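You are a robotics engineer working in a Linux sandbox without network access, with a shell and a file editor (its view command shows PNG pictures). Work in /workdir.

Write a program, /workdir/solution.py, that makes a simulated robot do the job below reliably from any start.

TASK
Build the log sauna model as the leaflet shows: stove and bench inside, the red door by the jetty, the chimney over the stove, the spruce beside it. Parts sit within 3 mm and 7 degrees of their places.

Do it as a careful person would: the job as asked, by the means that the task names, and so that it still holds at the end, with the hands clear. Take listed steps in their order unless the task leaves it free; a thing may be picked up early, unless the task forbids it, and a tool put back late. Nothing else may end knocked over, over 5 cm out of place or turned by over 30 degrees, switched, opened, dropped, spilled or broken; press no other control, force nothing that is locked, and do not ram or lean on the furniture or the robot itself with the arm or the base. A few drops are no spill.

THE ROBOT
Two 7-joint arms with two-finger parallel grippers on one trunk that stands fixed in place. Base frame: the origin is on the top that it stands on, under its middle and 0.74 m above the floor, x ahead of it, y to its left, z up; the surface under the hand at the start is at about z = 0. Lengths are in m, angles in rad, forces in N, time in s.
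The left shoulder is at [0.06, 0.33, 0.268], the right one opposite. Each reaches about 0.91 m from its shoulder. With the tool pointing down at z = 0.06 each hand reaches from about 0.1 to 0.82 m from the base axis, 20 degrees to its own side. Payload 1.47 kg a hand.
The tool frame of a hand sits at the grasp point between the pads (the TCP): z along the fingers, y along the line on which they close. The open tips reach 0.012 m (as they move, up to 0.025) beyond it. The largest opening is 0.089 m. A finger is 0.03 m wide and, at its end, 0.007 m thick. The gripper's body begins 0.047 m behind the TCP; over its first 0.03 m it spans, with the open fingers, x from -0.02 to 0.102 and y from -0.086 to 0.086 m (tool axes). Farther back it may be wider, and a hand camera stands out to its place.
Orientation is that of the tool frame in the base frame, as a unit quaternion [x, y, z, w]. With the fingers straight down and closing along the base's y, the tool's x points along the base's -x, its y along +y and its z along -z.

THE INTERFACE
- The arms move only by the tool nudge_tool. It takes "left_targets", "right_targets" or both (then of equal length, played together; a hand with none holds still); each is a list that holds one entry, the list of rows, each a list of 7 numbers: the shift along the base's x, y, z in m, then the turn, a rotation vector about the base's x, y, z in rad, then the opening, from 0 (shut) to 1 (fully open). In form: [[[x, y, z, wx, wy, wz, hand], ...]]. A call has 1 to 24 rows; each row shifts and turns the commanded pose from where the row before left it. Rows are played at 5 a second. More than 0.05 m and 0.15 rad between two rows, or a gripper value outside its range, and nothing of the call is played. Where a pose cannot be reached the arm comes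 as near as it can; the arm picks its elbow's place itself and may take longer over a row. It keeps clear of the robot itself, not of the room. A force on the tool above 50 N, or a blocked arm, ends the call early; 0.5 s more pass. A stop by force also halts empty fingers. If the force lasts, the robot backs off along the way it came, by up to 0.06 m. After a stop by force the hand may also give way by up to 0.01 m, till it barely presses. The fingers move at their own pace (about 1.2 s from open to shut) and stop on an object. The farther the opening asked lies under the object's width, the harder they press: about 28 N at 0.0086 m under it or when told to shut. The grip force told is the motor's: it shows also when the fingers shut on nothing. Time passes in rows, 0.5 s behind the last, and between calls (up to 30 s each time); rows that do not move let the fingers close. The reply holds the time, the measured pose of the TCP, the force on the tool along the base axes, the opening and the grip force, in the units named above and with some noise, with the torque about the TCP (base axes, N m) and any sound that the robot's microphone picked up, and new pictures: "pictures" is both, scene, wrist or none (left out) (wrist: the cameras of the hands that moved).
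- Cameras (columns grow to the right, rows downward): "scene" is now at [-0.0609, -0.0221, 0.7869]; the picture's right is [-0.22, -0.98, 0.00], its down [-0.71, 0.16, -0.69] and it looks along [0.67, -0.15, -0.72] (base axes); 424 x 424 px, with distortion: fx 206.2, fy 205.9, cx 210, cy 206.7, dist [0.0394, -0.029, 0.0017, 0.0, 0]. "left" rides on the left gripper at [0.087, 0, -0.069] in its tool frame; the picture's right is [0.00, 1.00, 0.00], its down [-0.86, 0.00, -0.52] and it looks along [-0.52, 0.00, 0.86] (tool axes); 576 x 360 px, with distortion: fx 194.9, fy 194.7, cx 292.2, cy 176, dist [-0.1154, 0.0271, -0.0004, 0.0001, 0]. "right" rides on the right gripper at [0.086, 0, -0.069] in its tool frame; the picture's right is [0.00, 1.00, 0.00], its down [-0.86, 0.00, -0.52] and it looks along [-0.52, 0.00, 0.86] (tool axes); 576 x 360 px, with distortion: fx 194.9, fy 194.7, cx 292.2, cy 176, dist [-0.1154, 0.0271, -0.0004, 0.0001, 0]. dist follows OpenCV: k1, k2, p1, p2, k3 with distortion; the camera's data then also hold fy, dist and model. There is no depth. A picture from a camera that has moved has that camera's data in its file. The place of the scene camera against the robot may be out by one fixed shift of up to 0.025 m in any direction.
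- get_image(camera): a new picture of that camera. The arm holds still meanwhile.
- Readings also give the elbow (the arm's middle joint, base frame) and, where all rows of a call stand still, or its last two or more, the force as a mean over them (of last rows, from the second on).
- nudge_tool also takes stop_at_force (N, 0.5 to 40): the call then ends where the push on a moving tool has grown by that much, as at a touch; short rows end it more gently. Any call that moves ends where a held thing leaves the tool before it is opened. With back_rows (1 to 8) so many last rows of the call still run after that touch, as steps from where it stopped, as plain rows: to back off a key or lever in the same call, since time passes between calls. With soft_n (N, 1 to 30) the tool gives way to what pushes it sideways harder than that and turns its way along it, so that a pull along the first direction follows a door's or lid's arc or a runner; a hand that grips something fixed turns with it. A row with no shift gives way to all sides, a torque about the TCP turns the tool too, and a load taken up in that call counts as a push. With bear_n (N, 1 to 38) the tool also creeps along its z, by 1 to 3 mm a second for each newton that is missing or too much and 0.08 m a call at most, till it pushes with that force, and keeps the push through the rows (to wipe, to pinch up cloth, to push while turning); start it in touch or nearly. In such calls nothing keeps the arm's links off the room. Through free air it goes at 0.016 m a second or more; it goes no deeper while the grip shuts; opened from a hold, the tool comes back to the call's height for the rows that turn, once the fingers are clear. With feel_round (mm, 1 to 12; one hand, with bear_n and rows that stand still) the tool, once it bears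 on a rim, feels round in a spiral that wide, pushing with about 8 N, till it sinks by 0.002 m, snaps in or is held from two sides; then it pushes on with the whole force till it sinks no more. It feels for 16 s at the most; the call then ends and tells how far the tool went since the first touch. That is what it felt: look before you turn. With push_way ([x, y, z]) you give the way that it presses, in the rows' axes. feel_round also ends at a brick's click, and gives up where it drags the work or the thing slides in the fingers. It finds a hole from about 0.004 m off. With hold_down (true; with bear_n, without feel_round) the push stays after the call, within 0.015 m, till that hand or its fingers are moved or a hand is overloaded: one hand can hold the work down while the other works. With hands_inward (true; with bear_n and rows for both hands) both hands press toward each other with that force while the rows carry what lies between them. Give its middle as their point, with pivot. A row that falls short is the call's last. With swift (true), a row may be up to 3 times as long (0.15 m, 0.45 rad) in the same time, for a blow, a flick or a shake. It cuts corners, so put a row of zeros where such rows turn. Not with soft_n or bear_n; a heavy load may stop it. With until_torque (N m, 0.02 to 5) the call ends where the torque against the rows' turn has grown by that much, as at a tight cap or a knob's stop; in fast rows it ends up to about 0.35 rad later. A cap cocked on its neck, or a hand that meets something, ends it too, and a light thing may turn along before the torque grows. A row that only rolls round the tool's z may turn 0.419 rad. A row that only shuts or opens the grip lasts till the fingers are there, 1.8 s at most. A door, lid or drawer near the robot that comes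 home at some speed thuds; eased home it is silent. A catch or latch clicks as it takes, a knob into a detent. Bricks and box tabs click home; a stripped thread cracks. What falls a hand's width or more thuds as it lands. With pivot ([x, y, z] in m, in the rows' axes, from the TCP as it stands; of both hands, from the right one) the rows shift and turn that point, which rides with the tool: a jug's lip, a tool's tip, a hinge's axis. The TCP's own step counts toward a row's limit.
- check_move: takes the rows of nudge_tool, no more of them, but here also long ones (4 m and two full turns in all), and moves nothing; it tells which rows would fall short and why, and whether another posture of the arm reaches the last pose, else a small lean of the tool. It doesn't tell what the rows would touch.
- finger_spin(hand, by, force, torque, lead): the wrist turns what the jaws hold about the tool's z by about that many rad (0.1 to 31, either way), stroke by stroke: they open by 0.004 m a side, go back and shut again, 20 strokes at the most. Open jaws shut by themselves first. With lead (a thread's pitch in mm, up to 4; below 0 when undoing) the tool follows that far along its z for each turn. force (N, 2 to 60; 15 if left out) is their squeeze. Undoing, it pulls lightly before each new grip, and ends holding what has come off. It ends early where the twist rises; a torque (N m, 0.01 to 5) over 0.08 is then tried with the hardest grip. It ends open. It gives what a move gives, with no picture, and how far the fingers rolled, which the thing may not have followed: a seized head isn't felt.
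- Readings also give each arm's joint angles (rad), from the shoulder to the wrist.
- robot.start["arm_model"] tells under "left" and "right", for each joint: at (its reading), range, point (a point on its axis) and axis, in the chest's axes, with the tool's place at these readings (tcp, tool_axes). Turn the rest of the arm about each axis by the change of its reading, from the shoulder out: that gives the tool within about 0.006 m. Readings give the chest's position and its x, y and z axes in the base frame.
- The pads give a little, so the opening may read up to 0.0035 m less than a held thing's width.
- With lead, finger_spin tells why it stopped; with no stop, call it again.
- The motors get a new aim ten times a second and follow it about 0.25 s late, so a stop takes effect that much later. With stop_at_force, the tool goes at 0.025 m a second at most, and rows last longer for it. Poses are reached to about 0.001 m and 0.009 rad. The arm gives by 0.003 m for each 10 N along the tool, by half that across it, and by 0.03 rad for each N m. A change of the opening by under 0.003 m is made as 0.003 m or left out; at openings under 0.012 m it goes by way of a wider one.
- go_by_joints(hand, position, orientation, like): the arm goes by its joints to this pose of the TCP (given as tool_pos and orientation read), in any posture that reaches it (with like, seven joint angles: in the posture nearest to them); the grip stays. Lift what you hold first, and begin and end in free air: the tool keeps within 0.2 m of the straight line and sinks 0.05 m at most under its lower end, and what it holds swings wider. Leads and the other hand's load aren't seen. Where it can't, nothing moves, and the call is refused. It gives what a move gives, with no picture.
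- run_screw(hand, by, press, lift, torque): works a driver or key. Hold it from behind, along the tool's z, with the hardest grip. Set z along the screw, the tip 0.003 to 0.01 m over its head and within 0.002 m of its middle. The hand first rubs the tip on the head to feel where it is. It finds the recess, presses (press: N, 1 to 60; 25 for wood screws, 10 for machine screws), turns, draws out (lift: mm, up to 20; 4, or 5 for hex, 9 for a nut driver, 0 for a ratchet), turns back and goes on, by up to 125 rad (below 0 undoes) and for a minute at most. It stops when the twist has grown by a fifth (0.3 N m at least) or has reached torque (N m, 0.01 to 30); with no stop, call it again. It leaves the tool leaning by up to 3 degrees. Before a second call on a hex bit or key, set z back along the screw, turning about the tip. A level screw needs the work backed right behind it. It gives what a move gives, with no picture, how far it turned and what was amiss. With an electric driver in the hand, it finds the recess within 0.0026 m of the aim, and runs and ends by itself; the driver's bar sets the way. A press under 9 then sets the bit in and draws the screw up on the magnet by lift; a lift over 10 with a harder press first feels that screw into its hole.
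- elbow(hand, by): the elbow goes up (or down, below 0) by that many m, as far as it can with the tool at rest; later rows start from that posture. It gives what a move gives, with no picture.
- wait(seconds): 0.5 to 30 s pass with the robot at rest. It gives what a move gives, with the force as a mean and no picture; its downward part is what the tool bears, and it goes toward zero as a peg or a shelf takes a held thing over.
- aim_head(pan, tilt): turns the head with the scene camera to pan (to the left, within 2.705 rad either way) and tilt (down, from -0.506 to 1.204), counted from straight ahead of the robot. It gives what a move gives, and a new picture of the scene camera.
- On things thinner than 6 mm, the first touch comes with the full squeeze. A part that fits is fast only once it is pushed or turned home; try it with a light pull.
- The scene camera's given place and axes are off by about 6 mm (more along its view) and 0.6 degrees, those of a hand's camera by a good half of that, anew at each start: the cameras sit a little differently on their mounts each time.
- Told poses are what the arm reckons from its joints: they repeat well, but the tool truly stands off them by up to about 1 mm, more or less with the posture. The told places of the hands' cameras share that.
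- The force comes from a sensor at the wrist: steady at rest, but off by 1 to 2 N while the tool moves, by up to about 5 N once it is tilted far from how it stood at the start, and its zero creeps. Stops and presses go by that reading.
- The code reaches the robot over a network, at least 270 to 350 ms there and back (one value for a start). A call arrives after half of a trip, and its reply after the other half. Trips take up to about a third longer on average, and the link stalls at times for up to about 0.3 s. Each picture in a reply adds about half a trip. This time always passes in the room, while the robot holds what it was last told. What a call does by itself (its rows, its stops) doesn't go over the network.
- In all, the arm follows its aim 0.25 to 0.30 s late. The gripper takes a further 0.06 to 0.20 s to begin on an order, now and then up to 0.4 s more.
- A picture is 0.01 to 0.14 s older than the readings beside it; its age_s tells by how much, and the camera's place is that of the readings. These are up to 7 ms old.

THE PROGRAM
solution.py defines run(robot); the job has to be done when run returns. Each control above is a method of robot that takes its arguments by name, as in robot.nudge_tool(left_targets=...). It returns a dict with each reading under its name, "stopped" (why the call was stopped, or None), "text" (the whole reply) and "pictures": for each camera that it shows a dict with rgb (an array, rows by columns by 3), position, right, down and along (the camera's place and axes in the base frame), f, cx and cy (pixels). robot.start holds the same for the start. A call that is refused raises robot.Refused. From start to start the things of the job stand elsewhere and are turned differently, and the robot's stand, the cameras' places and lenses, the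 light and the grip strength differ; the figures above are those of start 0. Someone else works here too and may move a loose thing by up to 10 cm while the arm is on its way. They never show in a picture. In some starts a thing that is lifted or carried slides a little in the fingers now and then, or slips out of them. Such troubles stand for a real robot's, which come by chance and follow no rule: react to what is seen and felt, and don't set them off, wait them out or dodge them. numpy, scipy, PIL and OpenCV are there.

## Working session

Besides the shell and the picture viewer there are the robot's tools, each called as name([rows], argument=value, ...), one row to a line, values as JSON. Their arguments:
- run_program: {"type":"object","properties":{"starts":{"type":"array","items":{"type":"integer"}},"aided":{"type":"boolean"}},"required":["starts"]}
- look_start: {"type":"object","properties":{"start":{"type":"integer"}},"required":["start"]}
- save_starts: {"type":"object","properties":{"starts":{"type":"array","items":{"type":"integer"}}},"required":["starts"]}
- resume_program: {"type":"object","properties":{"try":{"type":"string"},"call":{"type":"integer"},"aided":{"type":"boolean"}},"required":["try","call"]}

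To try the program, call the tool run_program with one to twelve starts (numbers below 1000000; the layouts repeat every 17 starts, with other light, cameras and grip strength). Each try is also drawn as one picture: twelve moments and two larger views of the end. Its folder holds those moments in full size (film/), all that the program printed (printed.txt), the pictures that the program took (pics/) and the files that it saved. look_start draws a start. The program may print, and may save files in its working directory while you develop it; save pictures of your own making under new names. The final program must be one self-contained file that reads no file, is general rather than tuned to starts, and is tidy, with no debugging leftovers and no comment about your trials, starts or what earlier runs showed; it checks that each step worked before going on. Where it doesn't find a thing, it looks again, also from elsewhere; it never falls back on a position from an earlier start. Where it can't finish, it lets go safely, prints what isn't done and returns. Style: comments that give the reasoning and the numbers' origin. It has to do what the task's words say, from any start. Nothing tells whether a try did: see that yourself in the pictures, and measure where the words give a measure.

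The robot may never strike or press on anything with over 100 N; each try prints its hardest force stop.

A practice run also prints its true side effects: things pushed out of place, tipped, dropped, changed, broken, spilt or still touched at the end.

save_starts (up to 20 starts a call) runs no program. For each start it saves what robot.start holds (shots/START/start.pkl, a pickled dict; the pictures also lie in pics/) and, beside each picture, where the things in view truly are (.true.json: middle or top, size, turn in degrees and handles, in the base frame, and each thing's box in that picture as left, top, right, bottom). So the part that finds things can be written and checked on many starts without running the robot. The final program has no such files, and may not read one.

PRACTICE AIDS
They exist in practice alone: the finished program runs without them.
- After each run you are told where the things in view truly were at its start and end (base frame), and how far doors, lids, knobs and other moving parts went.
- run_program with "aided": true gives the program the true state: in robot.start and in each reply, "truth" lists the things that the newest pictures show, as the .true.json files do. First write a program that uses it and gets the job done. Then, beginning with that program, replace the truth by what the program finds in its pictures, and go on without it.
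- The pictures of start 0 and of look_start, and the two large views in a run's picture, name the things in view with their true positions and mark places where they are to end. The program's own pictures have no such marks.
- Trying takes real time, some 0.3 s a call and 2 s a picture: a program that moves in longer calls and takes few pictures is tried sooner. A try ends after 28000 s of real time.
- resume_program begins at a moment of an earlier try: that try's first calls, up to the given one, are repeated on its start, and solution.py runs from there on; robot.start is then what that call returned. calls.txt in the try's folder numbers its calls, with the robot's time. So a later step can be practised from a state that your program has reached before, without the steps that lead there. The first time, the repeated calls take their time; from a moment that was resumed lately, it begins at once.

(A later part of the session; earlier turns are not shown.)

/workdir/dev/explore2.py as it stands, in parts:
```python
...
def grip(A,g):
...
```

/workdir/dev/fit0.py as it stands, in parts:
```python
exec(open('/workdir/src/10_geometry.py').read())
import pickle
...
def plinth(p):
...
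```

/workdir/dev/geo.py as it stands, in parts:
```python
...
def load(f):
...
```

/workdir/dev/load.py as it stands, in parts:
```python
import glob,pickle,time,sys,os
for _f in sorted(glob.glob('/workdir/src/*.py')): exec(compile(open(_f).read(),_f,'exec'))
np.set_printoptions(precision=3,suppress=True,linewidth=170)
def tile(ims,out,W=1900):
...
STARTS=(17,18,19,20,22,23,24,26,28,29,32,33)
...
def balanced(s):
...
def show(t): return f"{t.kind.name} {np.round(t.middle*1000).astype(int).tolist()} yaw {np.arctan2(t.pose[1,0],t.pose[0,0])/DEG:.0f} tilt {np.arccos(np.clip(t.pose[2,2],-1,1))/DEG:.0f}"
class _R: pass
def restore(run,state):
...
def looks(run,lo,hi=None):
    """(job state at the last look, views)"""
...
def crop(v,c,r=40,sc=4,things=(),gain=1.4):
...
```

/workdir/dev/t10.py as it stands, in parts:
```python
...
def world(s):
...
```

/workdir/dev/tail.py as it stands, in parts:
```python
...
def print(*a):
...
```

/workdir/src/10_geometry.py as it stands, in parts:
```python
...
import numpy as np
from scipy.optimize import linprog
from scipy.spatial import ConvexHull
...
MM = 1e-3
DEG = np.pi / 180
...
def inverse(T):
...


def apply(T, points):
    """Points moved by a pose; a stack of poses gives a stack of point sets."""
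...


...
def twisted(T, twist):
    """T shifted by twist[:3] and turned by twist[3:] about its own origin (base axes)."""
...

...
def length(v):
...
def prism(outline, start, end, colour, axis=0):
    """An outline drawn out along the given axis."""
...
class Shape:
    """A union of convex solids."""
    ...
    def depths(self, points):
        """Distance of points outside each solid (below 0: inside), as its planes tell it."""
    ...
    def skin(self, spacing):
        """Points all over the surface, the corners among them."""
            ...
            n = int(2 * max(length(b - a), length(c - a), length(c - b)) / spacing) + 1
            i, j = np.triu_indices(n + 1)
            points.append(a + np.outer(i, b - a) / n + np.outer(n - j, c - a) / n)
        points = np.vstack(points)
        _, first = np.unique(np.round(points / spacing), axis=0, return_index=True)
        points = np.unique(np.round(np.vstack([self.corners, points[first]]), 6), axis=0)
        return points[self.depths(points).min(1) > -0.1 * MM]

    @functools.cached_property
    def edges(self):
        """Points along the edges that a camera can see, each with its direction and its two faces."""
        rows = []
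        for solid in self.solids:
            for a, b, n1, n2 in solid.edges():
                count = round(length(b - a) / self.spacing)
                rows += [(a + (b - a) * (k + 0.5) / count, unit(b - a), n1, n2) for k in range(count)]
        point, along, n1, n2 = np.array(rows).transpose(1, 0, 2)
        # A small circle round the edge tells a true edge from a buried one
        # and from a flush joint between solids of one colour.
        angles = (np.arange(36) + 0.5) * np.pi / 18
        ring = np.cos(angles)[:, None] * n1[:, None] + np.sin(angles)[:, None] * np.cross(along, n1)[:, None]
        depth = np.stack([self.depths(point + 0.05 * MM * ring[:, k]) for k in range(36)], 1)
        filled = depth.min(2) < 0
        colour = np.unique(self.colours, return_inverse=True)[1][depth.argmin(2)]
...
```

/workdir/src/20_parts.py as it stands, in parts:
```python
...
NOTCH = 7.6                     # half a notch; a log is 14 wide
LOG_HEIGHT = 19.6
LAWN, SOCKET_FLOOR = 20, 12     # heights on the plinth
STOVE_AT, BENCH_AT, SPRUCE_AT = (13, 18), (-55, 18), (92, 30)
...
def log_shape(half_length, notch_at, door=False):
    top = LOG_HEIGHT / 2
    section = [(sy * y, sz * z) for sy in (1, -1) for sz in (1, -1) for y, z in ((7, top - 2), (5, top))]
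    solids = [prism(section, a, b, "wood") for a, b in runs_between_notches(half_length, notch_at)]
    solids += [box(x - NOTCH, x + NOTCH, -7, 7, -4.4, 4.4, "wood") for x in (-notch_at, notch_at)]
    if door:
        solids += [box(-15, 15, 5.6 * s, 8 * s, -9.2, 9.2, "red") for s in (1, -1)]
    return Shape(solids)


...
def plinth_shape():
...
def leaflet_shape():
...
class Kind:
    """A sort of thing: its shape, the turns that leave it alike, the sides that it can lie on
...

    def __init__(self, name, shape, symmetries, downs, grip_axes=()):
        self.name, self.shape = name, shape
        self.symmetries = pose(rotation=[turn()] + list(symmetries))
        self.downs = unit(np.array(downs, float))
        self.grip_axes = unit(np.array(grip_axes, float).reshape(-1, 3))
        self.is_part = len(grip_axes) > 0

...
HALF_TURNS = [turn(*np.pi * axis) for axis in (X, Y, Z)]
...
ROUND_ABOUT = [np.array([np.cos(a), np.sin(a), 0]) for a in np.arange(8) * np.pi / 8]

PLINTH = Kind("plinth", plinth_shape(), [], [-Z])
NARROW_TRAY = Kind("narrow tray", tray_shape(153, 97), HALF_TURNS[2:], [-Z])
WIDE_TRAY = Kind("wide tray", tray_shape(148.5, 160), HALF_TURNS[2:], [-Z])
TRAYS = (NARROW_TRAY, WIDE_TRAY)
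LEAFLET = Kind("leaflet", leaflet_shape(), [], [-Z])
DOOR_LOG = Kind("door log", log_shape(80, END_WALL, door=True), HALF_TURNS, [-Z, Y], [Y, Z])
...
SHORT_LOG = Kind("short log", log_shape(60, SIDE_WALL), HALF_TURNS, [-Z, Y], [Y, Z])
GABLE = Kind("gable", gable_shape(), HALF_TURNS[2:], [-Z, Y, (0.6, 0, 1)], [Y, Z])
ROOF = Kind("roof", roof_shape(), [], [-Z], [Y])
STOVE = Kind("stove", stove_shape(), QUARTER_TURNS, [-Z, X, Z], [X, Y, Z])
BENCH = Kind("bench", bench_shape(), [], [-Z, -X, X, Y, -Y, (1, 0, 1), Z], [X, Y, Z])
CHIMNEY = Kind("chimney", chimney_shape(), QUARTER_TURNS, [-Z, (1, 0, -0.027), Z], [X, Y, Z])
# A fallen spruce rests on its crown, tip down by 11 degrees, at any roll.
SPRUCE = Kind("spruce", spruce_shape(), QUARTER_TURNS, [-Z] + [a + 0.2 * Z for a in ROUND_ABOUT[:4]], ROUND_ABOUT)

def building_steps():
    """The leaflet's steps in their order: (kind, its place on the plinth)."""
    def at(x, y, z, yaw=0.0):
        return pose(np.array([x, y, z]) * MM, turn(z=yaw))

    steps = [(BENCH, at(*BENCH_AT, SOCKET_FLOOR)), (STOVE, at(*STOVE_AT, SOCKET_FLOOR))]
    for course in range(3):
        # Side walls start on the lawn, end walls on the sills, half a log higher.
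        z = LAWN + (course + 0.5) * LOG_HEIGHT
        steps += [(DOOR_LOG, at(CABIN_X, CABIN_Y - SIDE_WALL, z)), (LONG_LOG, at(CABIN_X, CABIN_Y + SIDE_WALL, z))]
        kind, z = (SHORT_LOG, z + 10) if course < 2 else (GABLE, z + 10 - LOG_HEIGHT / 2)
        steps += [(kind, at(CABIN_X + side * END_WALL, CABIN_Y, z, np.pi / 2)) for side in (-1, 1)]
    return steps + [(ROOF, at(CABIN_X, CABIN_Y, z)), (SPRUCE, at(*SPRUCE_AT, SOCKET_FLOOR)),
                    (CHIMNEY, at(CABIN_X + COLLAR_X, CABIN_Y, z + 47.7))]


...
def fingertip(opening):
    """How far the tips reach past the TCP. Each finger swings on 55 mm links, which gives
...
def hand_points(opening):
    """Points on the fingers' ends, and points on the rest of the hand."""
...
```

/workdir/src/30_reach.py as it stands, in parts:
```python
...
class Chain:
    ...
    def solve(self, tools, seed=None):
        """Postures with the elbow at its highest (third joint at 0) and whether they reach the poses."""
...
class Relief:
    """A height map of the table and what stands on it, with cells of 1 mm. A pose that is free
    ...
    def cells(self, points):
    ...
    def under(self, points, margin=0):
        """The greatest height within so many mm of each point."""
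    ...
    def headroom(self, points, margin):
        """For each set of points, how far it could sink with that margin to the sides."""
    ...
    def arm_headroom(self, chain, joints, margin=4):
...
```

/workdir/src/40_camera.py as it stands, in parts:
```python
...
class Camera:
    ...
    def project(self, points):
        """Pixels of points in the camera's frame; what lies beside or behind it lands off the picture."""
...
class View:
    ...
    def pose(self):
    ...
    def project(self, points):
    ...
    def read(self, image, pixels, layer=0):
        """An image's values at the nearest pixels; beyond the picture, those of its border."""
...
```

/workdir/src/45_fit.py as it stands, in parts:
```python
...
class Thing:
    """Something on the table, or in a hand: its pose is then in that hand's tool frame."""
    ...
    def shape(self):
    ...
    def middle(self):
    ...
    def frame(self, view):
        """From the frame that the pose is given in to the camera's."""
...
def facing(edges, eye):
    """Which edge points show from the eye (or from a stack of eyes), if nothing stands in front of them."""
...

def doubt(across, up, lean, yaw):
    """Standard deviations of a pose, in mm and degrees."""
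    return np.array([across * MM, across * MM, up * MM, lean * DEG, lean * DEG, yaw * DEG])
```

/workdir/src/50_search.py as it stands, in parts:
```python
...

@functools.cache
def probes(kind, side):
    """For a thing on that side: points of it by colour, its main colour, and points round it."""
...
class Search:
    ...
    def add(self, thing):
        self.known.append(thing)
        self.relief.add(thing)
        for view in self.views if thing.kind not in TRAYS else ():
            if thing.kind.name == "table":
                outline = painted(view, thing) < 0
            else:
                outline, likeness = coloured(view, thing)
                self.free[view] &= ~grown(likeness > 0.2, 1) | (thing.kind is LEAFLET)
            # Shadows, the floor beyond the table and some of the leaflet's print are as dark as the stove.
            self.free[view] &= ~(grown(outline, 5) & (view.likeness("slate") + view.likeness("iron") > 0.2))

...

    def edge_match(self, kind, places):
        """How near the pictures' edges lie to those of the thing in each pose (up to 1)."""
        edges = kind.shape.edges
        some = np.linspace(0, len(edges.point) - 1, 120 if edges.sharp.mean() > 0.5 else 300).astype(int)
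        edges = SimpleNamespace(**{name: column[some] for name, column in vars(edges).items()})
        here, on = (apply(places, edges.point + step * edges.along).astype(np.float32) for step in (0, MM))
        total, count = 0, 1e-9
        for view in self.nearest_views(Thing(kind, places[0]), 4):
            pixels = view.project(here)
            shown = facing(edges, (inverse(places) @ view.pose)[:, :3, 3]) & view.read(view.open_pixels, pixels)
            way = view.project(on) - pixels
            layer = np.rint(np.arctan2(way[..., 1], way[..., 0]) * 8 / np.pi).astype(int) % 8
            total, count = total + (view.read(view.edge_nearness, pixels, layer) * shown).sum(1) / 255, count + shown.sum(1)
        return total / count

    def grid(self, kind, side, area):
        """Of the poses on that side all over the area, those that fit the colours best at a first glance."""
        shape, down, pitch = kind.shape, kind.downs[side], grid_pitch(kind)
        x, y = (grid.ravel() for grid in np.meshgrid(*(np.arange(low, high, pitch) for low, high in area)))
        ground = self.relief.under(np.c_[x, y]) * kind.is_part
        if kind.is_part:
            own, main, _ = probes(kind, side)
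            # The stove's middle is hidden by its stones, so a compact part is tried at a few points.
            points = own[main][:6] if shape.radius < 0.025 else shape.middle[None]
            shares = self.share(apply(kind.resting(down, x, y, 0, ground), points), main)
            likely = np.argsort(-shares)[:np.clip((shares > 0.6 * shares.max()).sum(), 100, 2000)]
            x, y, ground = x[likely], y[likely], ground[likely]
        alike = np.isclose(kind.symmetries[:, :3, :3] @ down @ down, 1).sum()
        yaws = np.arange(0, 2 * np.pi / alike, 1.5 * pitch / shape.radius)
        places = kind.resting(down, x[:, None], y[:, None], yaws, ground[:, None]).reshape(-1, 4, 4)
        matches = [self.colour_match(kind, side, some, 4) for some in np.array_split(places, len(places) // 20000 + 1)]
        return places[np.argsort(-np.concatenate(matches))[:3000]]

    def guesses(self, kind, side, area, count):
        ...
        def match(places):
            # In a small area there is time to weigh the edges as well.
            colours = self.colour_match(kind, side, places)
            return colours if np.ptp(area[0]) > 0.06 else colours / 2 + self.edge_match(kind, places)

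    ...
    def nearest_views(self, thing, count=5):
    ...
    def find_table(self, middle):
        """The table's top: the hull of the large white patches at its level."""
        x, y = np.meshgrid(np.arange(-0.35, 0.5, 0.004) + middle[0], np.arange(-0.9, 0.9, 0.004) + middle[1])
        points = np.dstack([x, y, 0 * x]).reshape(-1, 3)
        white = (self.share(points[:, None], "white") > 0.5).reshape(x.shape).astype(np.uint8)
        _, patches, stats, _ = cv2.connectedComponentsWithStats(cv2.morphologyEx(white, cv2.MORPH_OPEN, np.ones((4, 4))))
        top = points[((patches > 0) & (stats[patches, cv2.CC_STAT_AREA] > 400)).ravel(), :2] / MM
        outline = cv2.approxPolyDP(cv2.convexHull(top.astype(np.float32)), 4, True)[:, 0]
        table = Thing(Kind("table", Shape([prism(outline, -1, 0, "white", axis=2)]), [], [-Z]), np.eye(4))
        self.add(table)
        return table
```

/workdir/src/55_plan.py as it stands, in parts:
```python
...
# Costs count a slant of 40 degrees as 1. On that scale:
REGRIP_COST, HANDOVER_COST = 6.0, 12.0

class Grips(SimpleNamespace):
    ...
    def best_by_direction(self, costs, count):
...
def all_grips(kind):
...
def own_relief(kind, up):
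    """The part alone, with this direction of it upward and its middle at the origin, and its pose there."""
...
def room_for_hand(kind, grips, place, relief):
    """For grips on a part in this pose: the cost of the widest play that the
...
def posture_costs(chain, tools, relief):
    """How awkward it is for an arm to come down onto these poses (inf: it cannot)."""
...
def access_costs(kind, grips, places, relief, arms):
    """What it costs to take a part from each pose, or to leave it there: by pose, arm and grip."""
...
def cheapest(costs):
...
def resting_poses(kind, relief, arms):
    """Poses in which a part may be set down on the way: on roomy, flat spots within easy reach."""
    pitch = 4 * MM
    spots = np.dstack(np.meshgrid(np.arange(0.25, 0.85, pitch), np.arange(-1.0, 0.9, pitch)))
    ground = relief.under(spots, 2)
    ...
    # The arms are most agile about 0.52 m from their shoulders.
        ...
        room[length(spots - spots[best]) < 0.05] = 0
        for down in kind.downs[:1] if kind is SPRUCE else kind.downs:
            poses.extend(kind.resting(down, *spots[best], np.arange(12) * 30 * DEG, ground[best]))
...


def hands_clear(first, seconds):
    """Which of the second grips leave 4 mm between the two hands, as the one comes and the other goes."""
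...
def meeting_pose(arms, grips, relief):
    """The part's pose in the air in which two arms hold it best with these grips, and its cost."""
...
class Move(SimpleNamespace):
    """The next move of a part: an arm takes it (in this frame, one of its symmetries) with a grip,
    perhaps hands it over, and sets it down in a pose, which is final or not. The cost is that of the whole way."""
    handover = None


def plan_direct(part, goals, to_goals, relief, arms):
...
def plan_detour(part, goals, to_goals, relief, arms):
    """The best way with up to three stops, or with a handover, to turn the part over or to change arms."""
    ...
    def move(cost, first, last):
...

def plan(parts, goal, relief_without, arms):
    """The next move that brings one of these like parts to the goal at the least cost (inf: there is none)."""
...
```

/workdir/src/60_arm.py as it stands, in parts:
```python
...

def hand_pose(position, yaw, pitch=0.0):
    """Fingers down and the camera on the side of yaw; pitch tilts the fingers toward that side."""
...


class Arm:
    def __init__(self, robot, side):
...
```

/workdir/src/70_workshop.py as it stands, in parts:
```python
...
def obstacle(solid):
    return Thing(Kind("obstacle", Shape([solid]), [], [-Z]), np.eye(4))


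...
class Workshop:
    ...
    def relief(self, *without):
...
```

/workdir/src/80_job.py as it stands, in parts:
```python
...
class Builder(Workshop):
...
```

View /workdir/v/a.png

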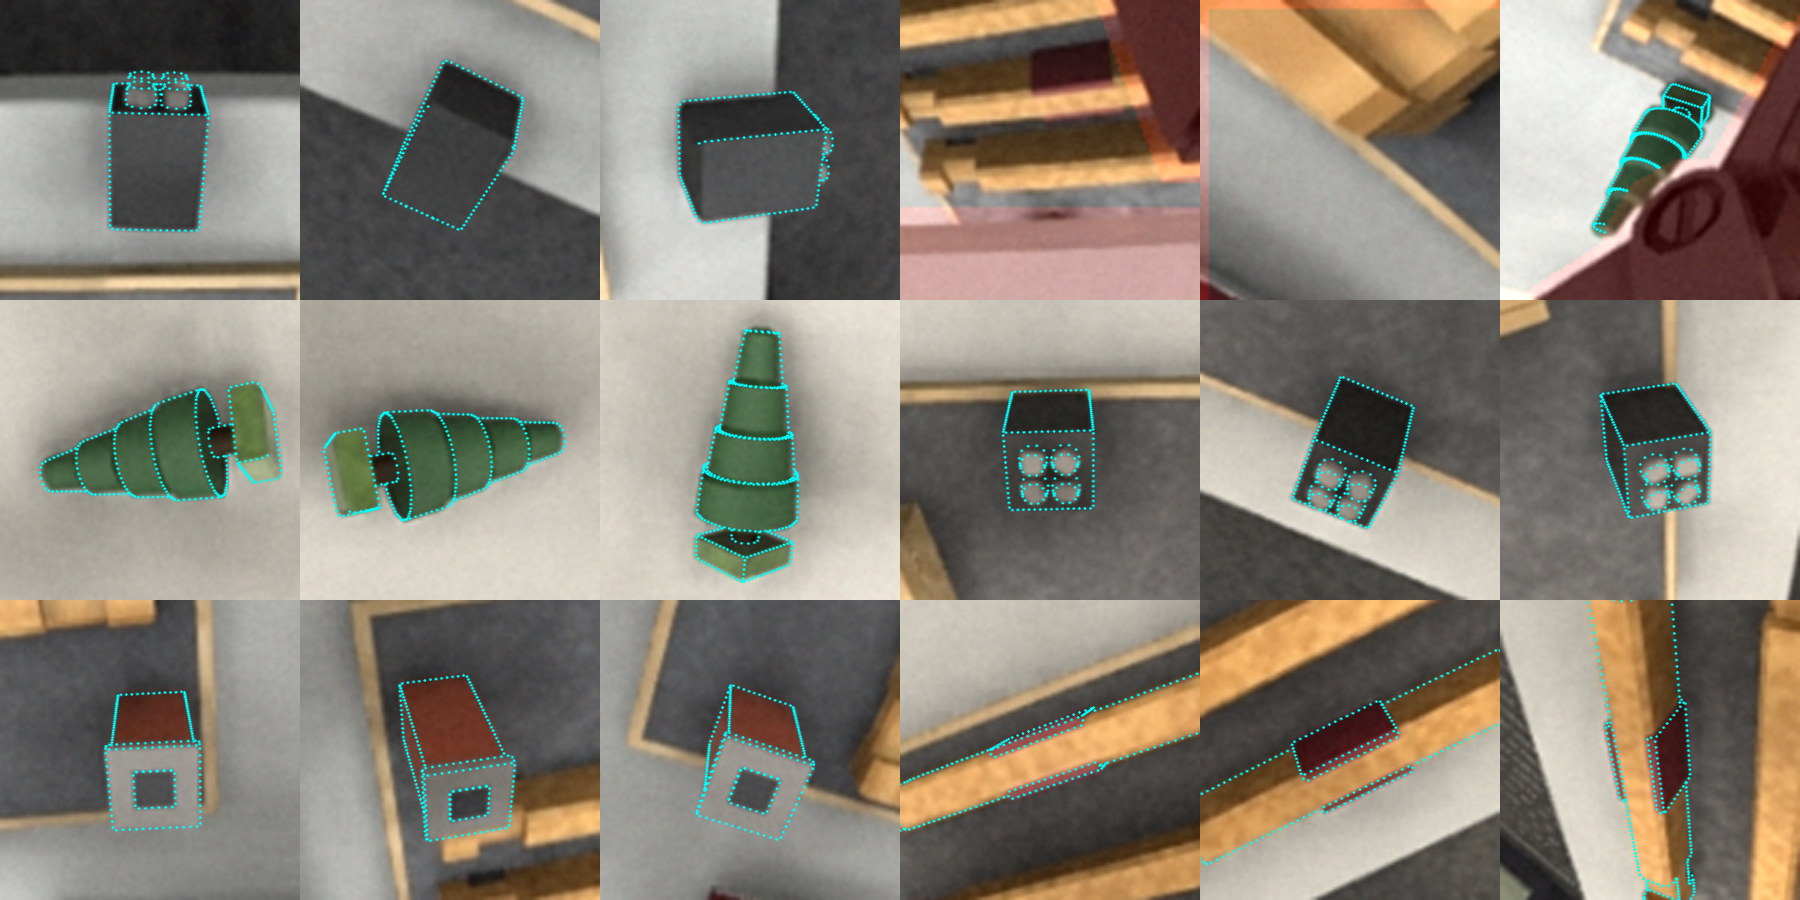

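```bash
cd /workdir
cat > dev/t9.py <<'EOF'
__name__='x'
exec(open('/workdir/dev/t10.py').read())
st,cams,vs,P=balanced(29); tb,th=world(29); r=_R(); r.start=st
j=Builder(r); j.fixtures=[tb]+[t for t in th if t.kind in (LEAFLET,*TRAYS)]; j.plinth=th[0]; j.loose=[t for t in th if t.kind.is_part]; j.unseen=[]
for a in j.arms: a.calibrated=True
for kind,step in ((SHORT_LOG,9),(GABLE,13)):
    part=[t for t in j.loose if t.kind is kind and abs(t.pose[2,2])<.5][0]; print(show(part))
    rel=j.relief(part); G=all_grips(kind); goals=j.plinth.pose@building_steps()[step][1]@kind.symmetries
    a=access_costs(kind,G,part.pose[None],rel,j.arms)[0]+G.cost; b=access_costs(kind,G,goals,rel,j.arms).min(0)+G.cost
    print(np.isfinite(a).sum(1),a.min(1),np.isfinite(b).sum(1),b.min(1))
    for k in np.argsort(a[0])[:200:20]:
        g=G[k]; S=np.argsort(b[0])[:300]; ok=hands_clear(g,G[S]); print(round(a[0,k],1),(g.tool[:3,3]*1000).round(),g.tool[:3,2].round(2),ok.sum(),end=' ')
        if ok.any(): h=G[S[ok][0]]; print(round(b[0,S[ok][0]],1),(h.tool[:3,3]*1000).round(),h.tool[:3,2].round(2),meeting_pose(j.arms,(g,h),rel)[1],end='')
        print()
EOF
python3 dev/t9.py
```

```text
short log [712, -727, 6] yaw 76 tilt 90
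[0 0] [inf inf] [2034   18] [ 1.264 10.161]
inf [40. -0. 28.] [ 0.  0. -1.] 99 1.3 [  0.  -0. -13.] [-0.  0.  1.] inf
inf [20. -0. 28.] [ 0.  0. -1.] 28 2.0 [ -7.  -0. -25.] [0.26 0.   0.97] inf
inf [ 0. -0. 28.] [ 0.  0. -1.] 4 2.2 [  0.  -0. -28.] [-0.  0.  1.] inf
inf [-20.  -0.  28.] [ 0.  0. -1.] 28 2.0 [  7.  -0. -25.] [-0.26  0.    0.97] inf
inf [-40.  -0.  28.] [ 0.  0. -1.] 99 1.3 [  0.  -0. -13.] [-0.  0.  1.] inf
inf [44. -0. 10.] [-0.26  0.   -0.97] 75 1.3 [  0.  -0. -13.] [-0.  0.  1.] inf
inf [25. -0. 16.] [-0.26  0.   -0.97] 16 2.1 [-20.  -0. -13.] [-0.  0.  1.] inf
inf [ 7. -0. 25.] [-0.26  0.   -0.97] 4 2.5 [-17.  -0. -26.] [0.26 0.   0.97] inf
inf [-12.  -0.  31.] [-0.26  0.   -0.97] 30 2.0 [  7.  -0. -25.] [-0.26  0.    0.97] 7.038566724004231
inf [-27.  -0.  17.] [-0.26  0.   -0.97] 42 1.6 [ 10.  -0. -13.] [-0.  0.  1.] inf
gable [361, -598, 6] yaw 76 tilt 90
[1 0] [9.782   inf] [1189    4] [ 0.884 10.623]
9.8 [  4. -26.  21.] [-0.5   0.87  0.  ] 0 
inf [-23.   9.  21.] [ 0.71 -0.71  0.  ] 32 1.7 [12. -0. 23.] [-0.5   0.   -0.87] 3.838564624959517
inf [20. -0. 53.] [ 0.  0. -1.] 0 
inf [40. -0. 44.] [ 0.  0. -1.] 0 
inf [-10.  -0.  23.] [ 0.  0. -1.] 0 
inf [-40.  -0.  37.] [ 0.  0. -1.] 0 
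inf [-30.  -0.  38.] [ 0.  0. -1.] 0 
inf [35. -0. 36.] [-0.26  0.   -0.97] 0 
inf [44. -0. 31.] [-0.26  0.   -0.97] 0 
inf [18. -0. 51.] [-0.26  0.   -0.97] 0 
```

```bash
cd /workdir; cat > dev/t9.py <<'EOF'
__name__='x'
exec(open('/workdir/dev/t10.py').read())
def job(s):
    st,cams,vs,P=balanced(s); tb,th=world(s); r=_R(); r.start=st
    j=Builder(r); j.fixtures=[tb]+[t for t in th if t.kind in (LEAFLET,*TRAYS)]; j.plinth=th[0]; j.loose=[t for t in th if t.kind.is_part]; j.unseen=[]
    for a in j.arms: a.calibrated=True
    return j
for s in STARTS:
  j=job(s); L=j.fixtures[1]; print('--',s)
  for part in j.loose:
    kind=part.kind; G=all_grips(kind); out=[]
    for without in ((part,),(part,L)):
        rel=j.relief(*without); room=room_for_hand(kind,G,part.pose,rel)[0]
        a=access_costs(kind,G,part.pose[None],rel,j.arms)[0]+G.cost; k=cheapest(a)
        out.append(f"room {np.isfinite(room).sum()} ok {np.isfinite(a).sum()} cost {a.min():.1f} slant {np.arccos(-(part.pose@G.tool[k[1]])[2,2])/DEG:.0f}")
        if a.min()<4.5: break
    if len(out)>1: print('  ',show(part),f"d {length(part.middle[:2]-j.right.chain.shoulder[:2]):.3f}",'|',out[0],'|',out[1])
EOF
python3 dev/t9.py
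```

```text
-- 17
-- 18
-- 19
   stove [721, -873, 11] yaw -8 tilt 90 d 0.855 | room 740 ok 30 cost 5.4 slant 45 | room 740 ok 39 cost 3.8 slant 45
-- 20
-- 22
-- 23
-- 24
-- 26
-- 28
-- 29
   short log [712, -727, 6] yaw 76 tilt 90 d 0.763 | room 201 ok 0 cost inf slant 90 | room 201 ok 0 cost inf slant 90
   gable [361, -598, 6] yaw 76 tilt 90 d 0.403 | room 1 ok 1 cost 9.8 slant 30 | room 2 ok 2 cost 9.7 slant 15
   stove [712, -896, 10] yaw 64 tilt 90 d 0.864 | room 686 ok 0 cost inf slant 90 | room 686 ok 5 cost 8.3 slant 60
-- 32
-- 33
   gable [358, -688, 8] yaw 87 tilt 91 d 0.465 | room 0 ok 0 cost inf slant 91 | room 0 ok 0 cost inf slant 91
   stove [709, -885, 17] yaw 87 tilt 0 d 0.854 | room 1226 ok 14 cost 6.5 slant 60 | room 1226 ok 24 cost 4.6 slant 60
```

```bash
cd /workdir; sed -i '/^for s in STARTS/,$d' dev/t9.py; cp dev/t9.py dev/jobs.py; cat > dev/t9.py <<'EOF'
exec(open('/workdir/dev/jobs.py').read())
ims=[]
for s,c in ((29,(0.40,-0.62)),(29,(0.68,-0.8)),(33,(0.40,-0.68)),(33,(0.68,-0.8)),(26,(0.38,0.0)),(22,(0.36,0.13))):
    j=job(s); rel=j.relief(); i,k=rel.cells(np.array([c[0],c[1],0]))
    h=rel.height[i-110:i+110,k-140:k+140][::-1,::-1]
    ims.append(cv2.resize(cv2.applyColorMap(np.clip((h+0.02)/0.08*255,0,255).astype('u1'),cv2.COLORMAP_TURBO),None,fx=2,fy=2,interpolation=cv2.INTER_NEAREST))
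tile(ims,'v/a.png',1700)
EOF
python3 dev/t9.py
```

```text
(no output)
```

View /workdir/v/a.png

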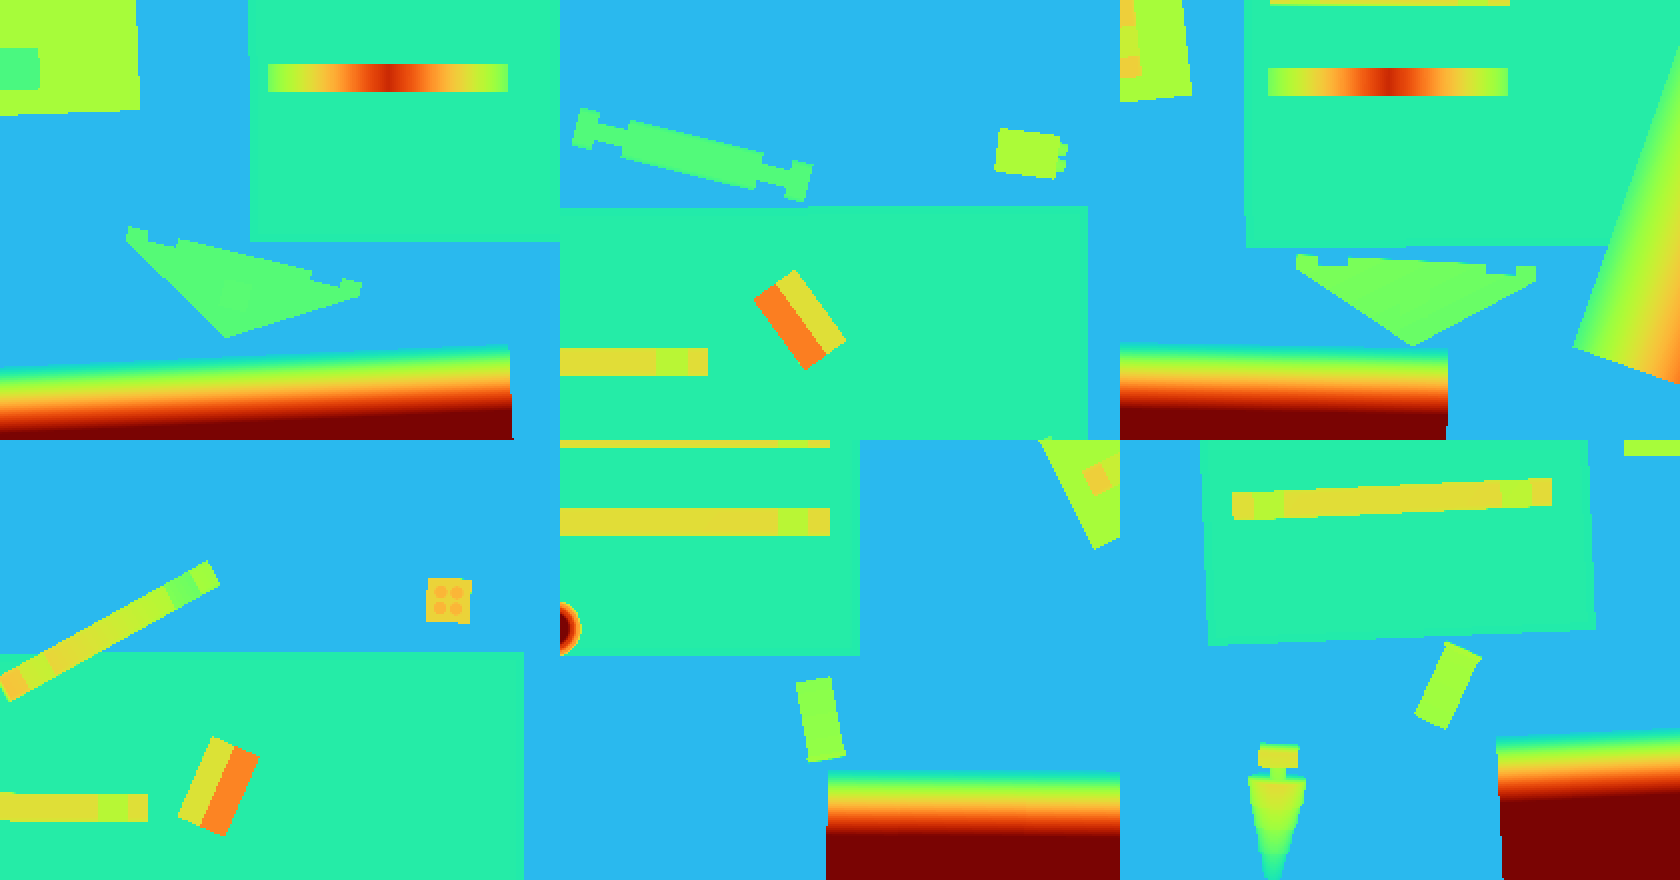

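```bash
cd /workdir
python3 - <<'EOF'
import re
def edit(p,*pairs):
    p='/workdir/src/'+p; s=open(p).read()
    for a,b in pairs:
        assert a in s,(p,a[:60]); s=s.replace(a,b)
    open(p,'w').write(s)
def between(p,a,b):
    s=open('/workdir/src/'+p).read(); i=s.index(a); return s[i:s.index(b,i)] if b else s[i:]
edit('20_parts.py',
 ("LOG_HEIGHT = 19.6\n","COURSE = 20                     # from one log of a wall to the next\n"),
 ("    top = LOG_HEIGHT / 2\n","    top = 9.8\n"),
 ("z = LAWN + (course + 0.5) * LOG_HEIGHT","z = LAWN + 0.3 + (course + 0.5) * COURSE"),
 ("(SHORT_LOG, z + 10) if course < 2 else (GABLE, z + 10 - LOG_HEIGHT / 2)","(SHORT_LOG, z + COURSE / 2) if course < 2 else (GABLE, z)"),
 ("def __init__(self, name, shape, symmetries, downs, grip_axes=()):\n        self.name, self.shape = name, shape\n",
  "def __init__(self, name, shape, symmetries=(), downs=((0, 0, -1),), grip_axes=(), clarity=1.0):\n        self.name, self.shape = name, shape\n        self.clarity = clarity      # how well it stands out in pictures, against a wooden part\n"),
 ('Kind("plinth", plinth_shape(), [], [-Z])','Kind("plinth", plinth_shape())'),
 (', HALF_TURNS[2:], [-Z])',', HALF_TURNS[2:])'),
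 ('leaflet_shape(), [], [-Z])','leaflet_shape())'),
 ('[], [-Z], [Y])','[], [-Z], [Y], clarity=0.75)'),
 ('[-Z, X, Z], [X, Y, Z])','[-Z, X, Z], [X, Y, Z], clarity=0.55)'),
 ('(1, 0, -0.027), Z], [X, Y, Z])','(1, 0, -0.027), Z], [X, Y, Z], clarity=0.8)'),
 ('ROUND_ABOUT[:4]], ROUND_ABOUT)','ROUND_ABOUT[:4]], ROUND_ABOUT,\n              clarity=0.7)'))
edit('50_search.py',
 (between('50_search.py','    def edge_match(','    def grid('),''),
 ("colours / 2 + self.edge_match(kind, places)","colours / 2 + edge_match(\n                Thing(kind, places[0]), places, self.nearest_views(Thing(kind, places[0]), 4))"),
 ('Kind("table", Shape([prism(outline, -1, 0, "white", axis=2)]), [], [-Z])','Kind("table", Shape([prism(outline, -1, 0, "white", axis=2)]))'),
 ("        self.relief.add(thing)\n","        if not thing.held:\n            self.relief.add(thing)\n"))
edit('45_fit.py',
 ("def doubt(",'''def edge_match(thing, places, views):
    """How near the pictures' edges would lie to the thing's own in each of these poses (up to 1)."""
    edges = thing.shape.edges
    some = np.linspace(0, len(edges.point) - 1, 150 if edges.sharp.mean() > 0.5 else 300).astype(int)
    edges = SimpleNamespace(**{name: column[some] for name, column in vars(edges).items()})
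    total, count = 0, 1e-9
    for view in views:
        seen = thing.frame(view) @ places
        pixels, onward = (view.camera.project(apply(seen, edges.point + step * edges.along).astype(np.float32))
                          for step in (0, MM))
        shown = facing(edges, inverse(seen)[:, :3, 3]) & view.read(view.open_pixels, pixels)
        layer = np.rint(np.arctan2(*(onward - pixels).T[::-1]).T * 8 / np.pi).astype(int) % 8
        total, count = total + (view.read(view.edge_nearness, pixels, layer) * shown).sum(1) / 255, count + shown.sum(1)
    return total / count


def doubt('''))
edit('55_plan.py',
 ("for down in kind.downs[:1] if kind is SPRUCE else kind.downs:","for down in kind.downs:"),
 (between('55_plan.py','def plan(parts',None),'''def pressing_pose(part, places, relief, arms):
    """The cost, the arm and the tool's pose (in the part's frame) for a shut hand to press on
    the middle of the part's top, and to stay on it through these poses of the part."""
    own, own_place = own_relief(part.kind, tuple(part.pose[2, :3].round(2)))
    top = apply(part.pose, part.shape.balance)
    top[2] = part.middle[2] + own.under(apply(own_place, part.shape.balance[None]), 4)[0]
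    yaw, pitch = (grid.ravel() for grid in np.meshgrid(np.arange(24) * 15 * DEG, np.arange(-5, 6) * 13 * DEG))
    tools = hand_pose(np.zeros(3), yaw, pitch)
    # A slanted hand bears on an edge of its tips.
    tools = pose(top, tools[:, :3, :3]) @ pose(np.outer(np.sign(pitch), 0.016 * X) - fingertip(0) * Z)
    tools = inverse(part.pose) @ tools
    choices = []
    for arm in arms:
        costs = arm.reluctance + np.zeros(len(tools))
        for place in places:
            pads, rest = (apply(place @ tools, points) for points in hand_points(0))
            clear = (relief.headroom(pads, 3) > 2 * MM) & (relief.headroom(rest, 6) > 6 * MM)
            costs += np.where(clear, posture_costs(arm.chain, place @ tools, relief), np.inf) / len(places)
        choices.append((costs.min(), arm, tools[costs.argmin()]))
    return min(choices, key=lambda choice: choice[0])


def plan_drag(part, relief, arms):
    """A way over level ground to where the jaws can get at a part that lies hemmed in or too far out."""
    kind, middle = part.kind, pose(part.middle)
    steps = np.stack(np.meshgrid(np.arange(-25, 26), np.arange(-25, 26), np.arange(-7, 8), indexing="ij"), -1)
    twists = np.zeros((steps[..., 0].size, 6))
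    twists[:, [0, 1, 5]] = steps.reshape(-1, 3) * [8 * MM, 8 * MM, 9 * DEG]
    places = (twisted(middle, twists) @ inverse(middle) @ part.pose).reshape(*steps.shape[:3], 4, 4)
    # The part may brush past things: its outline is taken 3 mm smaller. Its middle has to stay borne.
    points = part.shape.skin(8 * MM)
    points = points - 3 * MM * np.sign(points - part.shape.middle) * (np.abs(points - part.shape.middle) > 3 * MM)
    ground = relief.under(part.middle[None])[0]
    free = np.array([relief.under(apply(row, points)).max(-1) < ground + 5 * MM for row in places])
    free &= relief.under(apply(places, 0.7 * (points[::10] - part.shape.middle) + part.shape.middle)).min(-1) > ground - MM
    here = (steps == 0).all(-1)
    distance = np.where(here, 0, np.inf)
    for _ in range(45):
        distance = np.where(free | here, np.minimum(distance, minimum_filter(distance, 3) + 1), np.inf)
    cells = np.random.default_rng(0).permutation(np.argwhere(np.isfinite(distance)))[:150]
    grips = all_grips(kind)
    grips = grips[np.isfinite(room_for_hand(kind, grips, part.pose, Relief([], floor=ground))[0])]
    grips = grips[grips.best_by_direction(grips.cost, 3)]
    access = access_costs(kind, grips, places[tuple(cells.T)], relief, arms).min(1) + grips.cost
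    # The place is to allow several good grips, not just one.
    costs = np.sort(access, 1)[:, :8].mean(1) + 0.15 * distance[tuple(cells.T)]
    for k in np.argsort(costs)[:min(np.isfinite(costs).sum(), 20)]:
        way = [cells[k]]
        while distance[tuple(way[0])]:
            before = np.argwhere((np.abs(steps - steps[tuple(way[0])]).max(-1) == 1) & (distance < distance[tuple(way[0])]))
            way.insert(0, before[length(steps[tuple(before.T)]).argmin()])
        way = places[tuple(np.transpose(way))]
        cost, arm, tool = pressing_pose(part, way[np.linspace(0, len(way) - 1, 4).astype(int)], relief, arms)
        if np.isfinite(cost):
            return Move(cost=DRAG_COST + cost + costs[k], part=part, arm=arm, drag=SimpleNamespace(tool=tool, way=way))
    return Move(cost=np.inf)


def plan(parts, goal, relief_without, arms):
    """The next move that brings one of these like parts to the goal at the least cost (inf: there is none)."""
    kind = parts[0].kind
    goals = goal @ kind.symmetries
    to_goals = access_costs(kind, all_grips(kind), goals, relief_without(*parts), arms)
    best = Move(cost=np.inf)
    for good_enough, planner in ((4.0, lambda part: plan_direct(part, goals, to_goals, relief_without(part), arms)),
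                                 (4.0 + REGRIP_COST, lambda part: plan_detour(part, goals, to_goals, relief_without(part), arms)),
                                 (DRAG_COST, lambda part: plan_drag(part, relief_without(part), arms))):
        for part in parts:
            if best.cost > good_enough:
                best = min(best, planner(part), key=lambda move: move.cost)
    return best


'''),
 ("REGRIP_COST, HANDOVER_COST = 6.0, 12.0","REGRIP_COST, HANDOVER_COST, DRAG_COST = 6.0, 12.0, 28.0"),
 ("    handover = None\n","    handover = drag = None\n"))
edit('10_geometry.py',("from scipy.optimize","from scipy.ndimage import minimum_filter\nfrom scipy.optimize"),
 ("    @functools.cached_property\n    def edges(self):",'''    @functools.cached_property
    def balance(self):
        """The centre of its volume."""
        points = np.random.default_rng(0).uniform(self.low, self.high, (5000, 3))
        return points[self.depths(points).min(1) < 0].mean(0)

    @functools.cached_property
    def edges(self):'''))
hp=between('60_arm.py','def hand_pose','class Arm')
edit('60_arm.py',(hp,''))
edit('20_parts.py',("@functools.cache\ndef _hand_shape",hp+"@functools.cache\ndef _hand_shape"))
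edit('70_workshop.py',('Shape([solid]), [], [-Z])','Shape([solid]))'))
EOF
cat > dev/t9.py <<'EOF'
exec(open('/workdir/dev/jobs.py').read())
B=building_steps()
for s,kind,step in ((29,STOVE,1),(29,SHORT_LOG,9),(29,GABLE,13),(33,GABLE,13),(33,STOVE,1),(17,SPRUCE,15)):
    j=job(s); part=min([t for t in j.loose if t.kind is kind],key=lambda t:abs(t.pose[2,2])); print('--',s)
    for _ in range(5):
        t0=time.time(); m=plan([part],j.plinth.pose@B[step][1],j.relief,j.arms); print('  ',show(part),f'cost {m.cost:.1f} {time.time()-t0:.0f}s',end=' ')
        if np.isinf(m.cost): print(); break
        sl=lambda T: round(np.arccos(np.clip(-T[2,2],-1,1))/DEG)
        if m.drag: print('drag',m.arm.side,len(m.drag.way),sl(part.pose@m.drag.tool),j.relief(part).arm_headroom(m.arm.chain,m.arm.chain.solve((part.pose@m.drag.tool)[None])[0])); part.pose=m.drag.way[-1]; continue
        g=m.handover.grip if m.handover else m.grip
        print(m.arm.side,'handover' if m.handover else '',sl(part.pose@m.frame@m.grip.tool),sl(m.place@g.tool),(m.grip.tool[:3,3]*1000).round(),(g.tool[:3,3]*1000).round(),m.final); part.pose=m.place
        if m.final: break
EOF
python3 dev/t9.py
```

```text
-- 29
   stove [712, -896, 10] yaw 64 tilt 90 cost inf 3s 
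-- 29
   short log [712, -727, 6] yaw 76 tilt 90 cost 32.8 2s drag right 6 26 [0.044]
   short log [728, -687, 6] yaw 121 tilt 90 cost 26.5 2s right handover 15 60 [ -7. -26.  -0.] [-78.  -0.  10.] True
-- 29
   gable [361, -598, 6] yaw 76 tilt 90 cost 33.4 2s drag right 5 0 [0.138]
   gable [385, -566, 6] yaw 58 tilt 90 cost 28.3 3s right handover 0 60 [ 0. 21. 21.] [74. -0. 18.] True
-- 33
   gable [358, -688, 8] yaw 87 tilt 91 cost 34.8 2s drag right 16 0 [0.137]
   gable [382, -568, 8] yaw 60 tilt 91 cost 32.8 3s drag right 5 0 [0.14]
   gable [390, -536, 8] yaw 78 tilt 91 cost 32.4 4s drag right 2 0 [0.14]
   gable [390, -536, 8] yaw 87 tilt 91 cost 32.4 4s drag right 2 0 [0.14]
   gable [398, -528, 8] yaw 96 tilt 91 cost 32.4 4s drag right 2 0 [0.14]
-- 33
   stove [709, -885, 17] yaw 87 tilt 0 cost 9.4 1s right  60 60 [-0. 25. 37.] [-0. 25. 37.] True
-- 17
   spruce [370, 256, 12] yaw 4 tilt 102 cost 18.5 9s left  42 60 [-17.  17.  36.] [-17.  17.  36.] False
   spruce [574, 408, 33] yaw 150 tilt 0 cost 3.6 2s left  0 0 [-0.  0. 46.] [-0.  0. 46.] True
```

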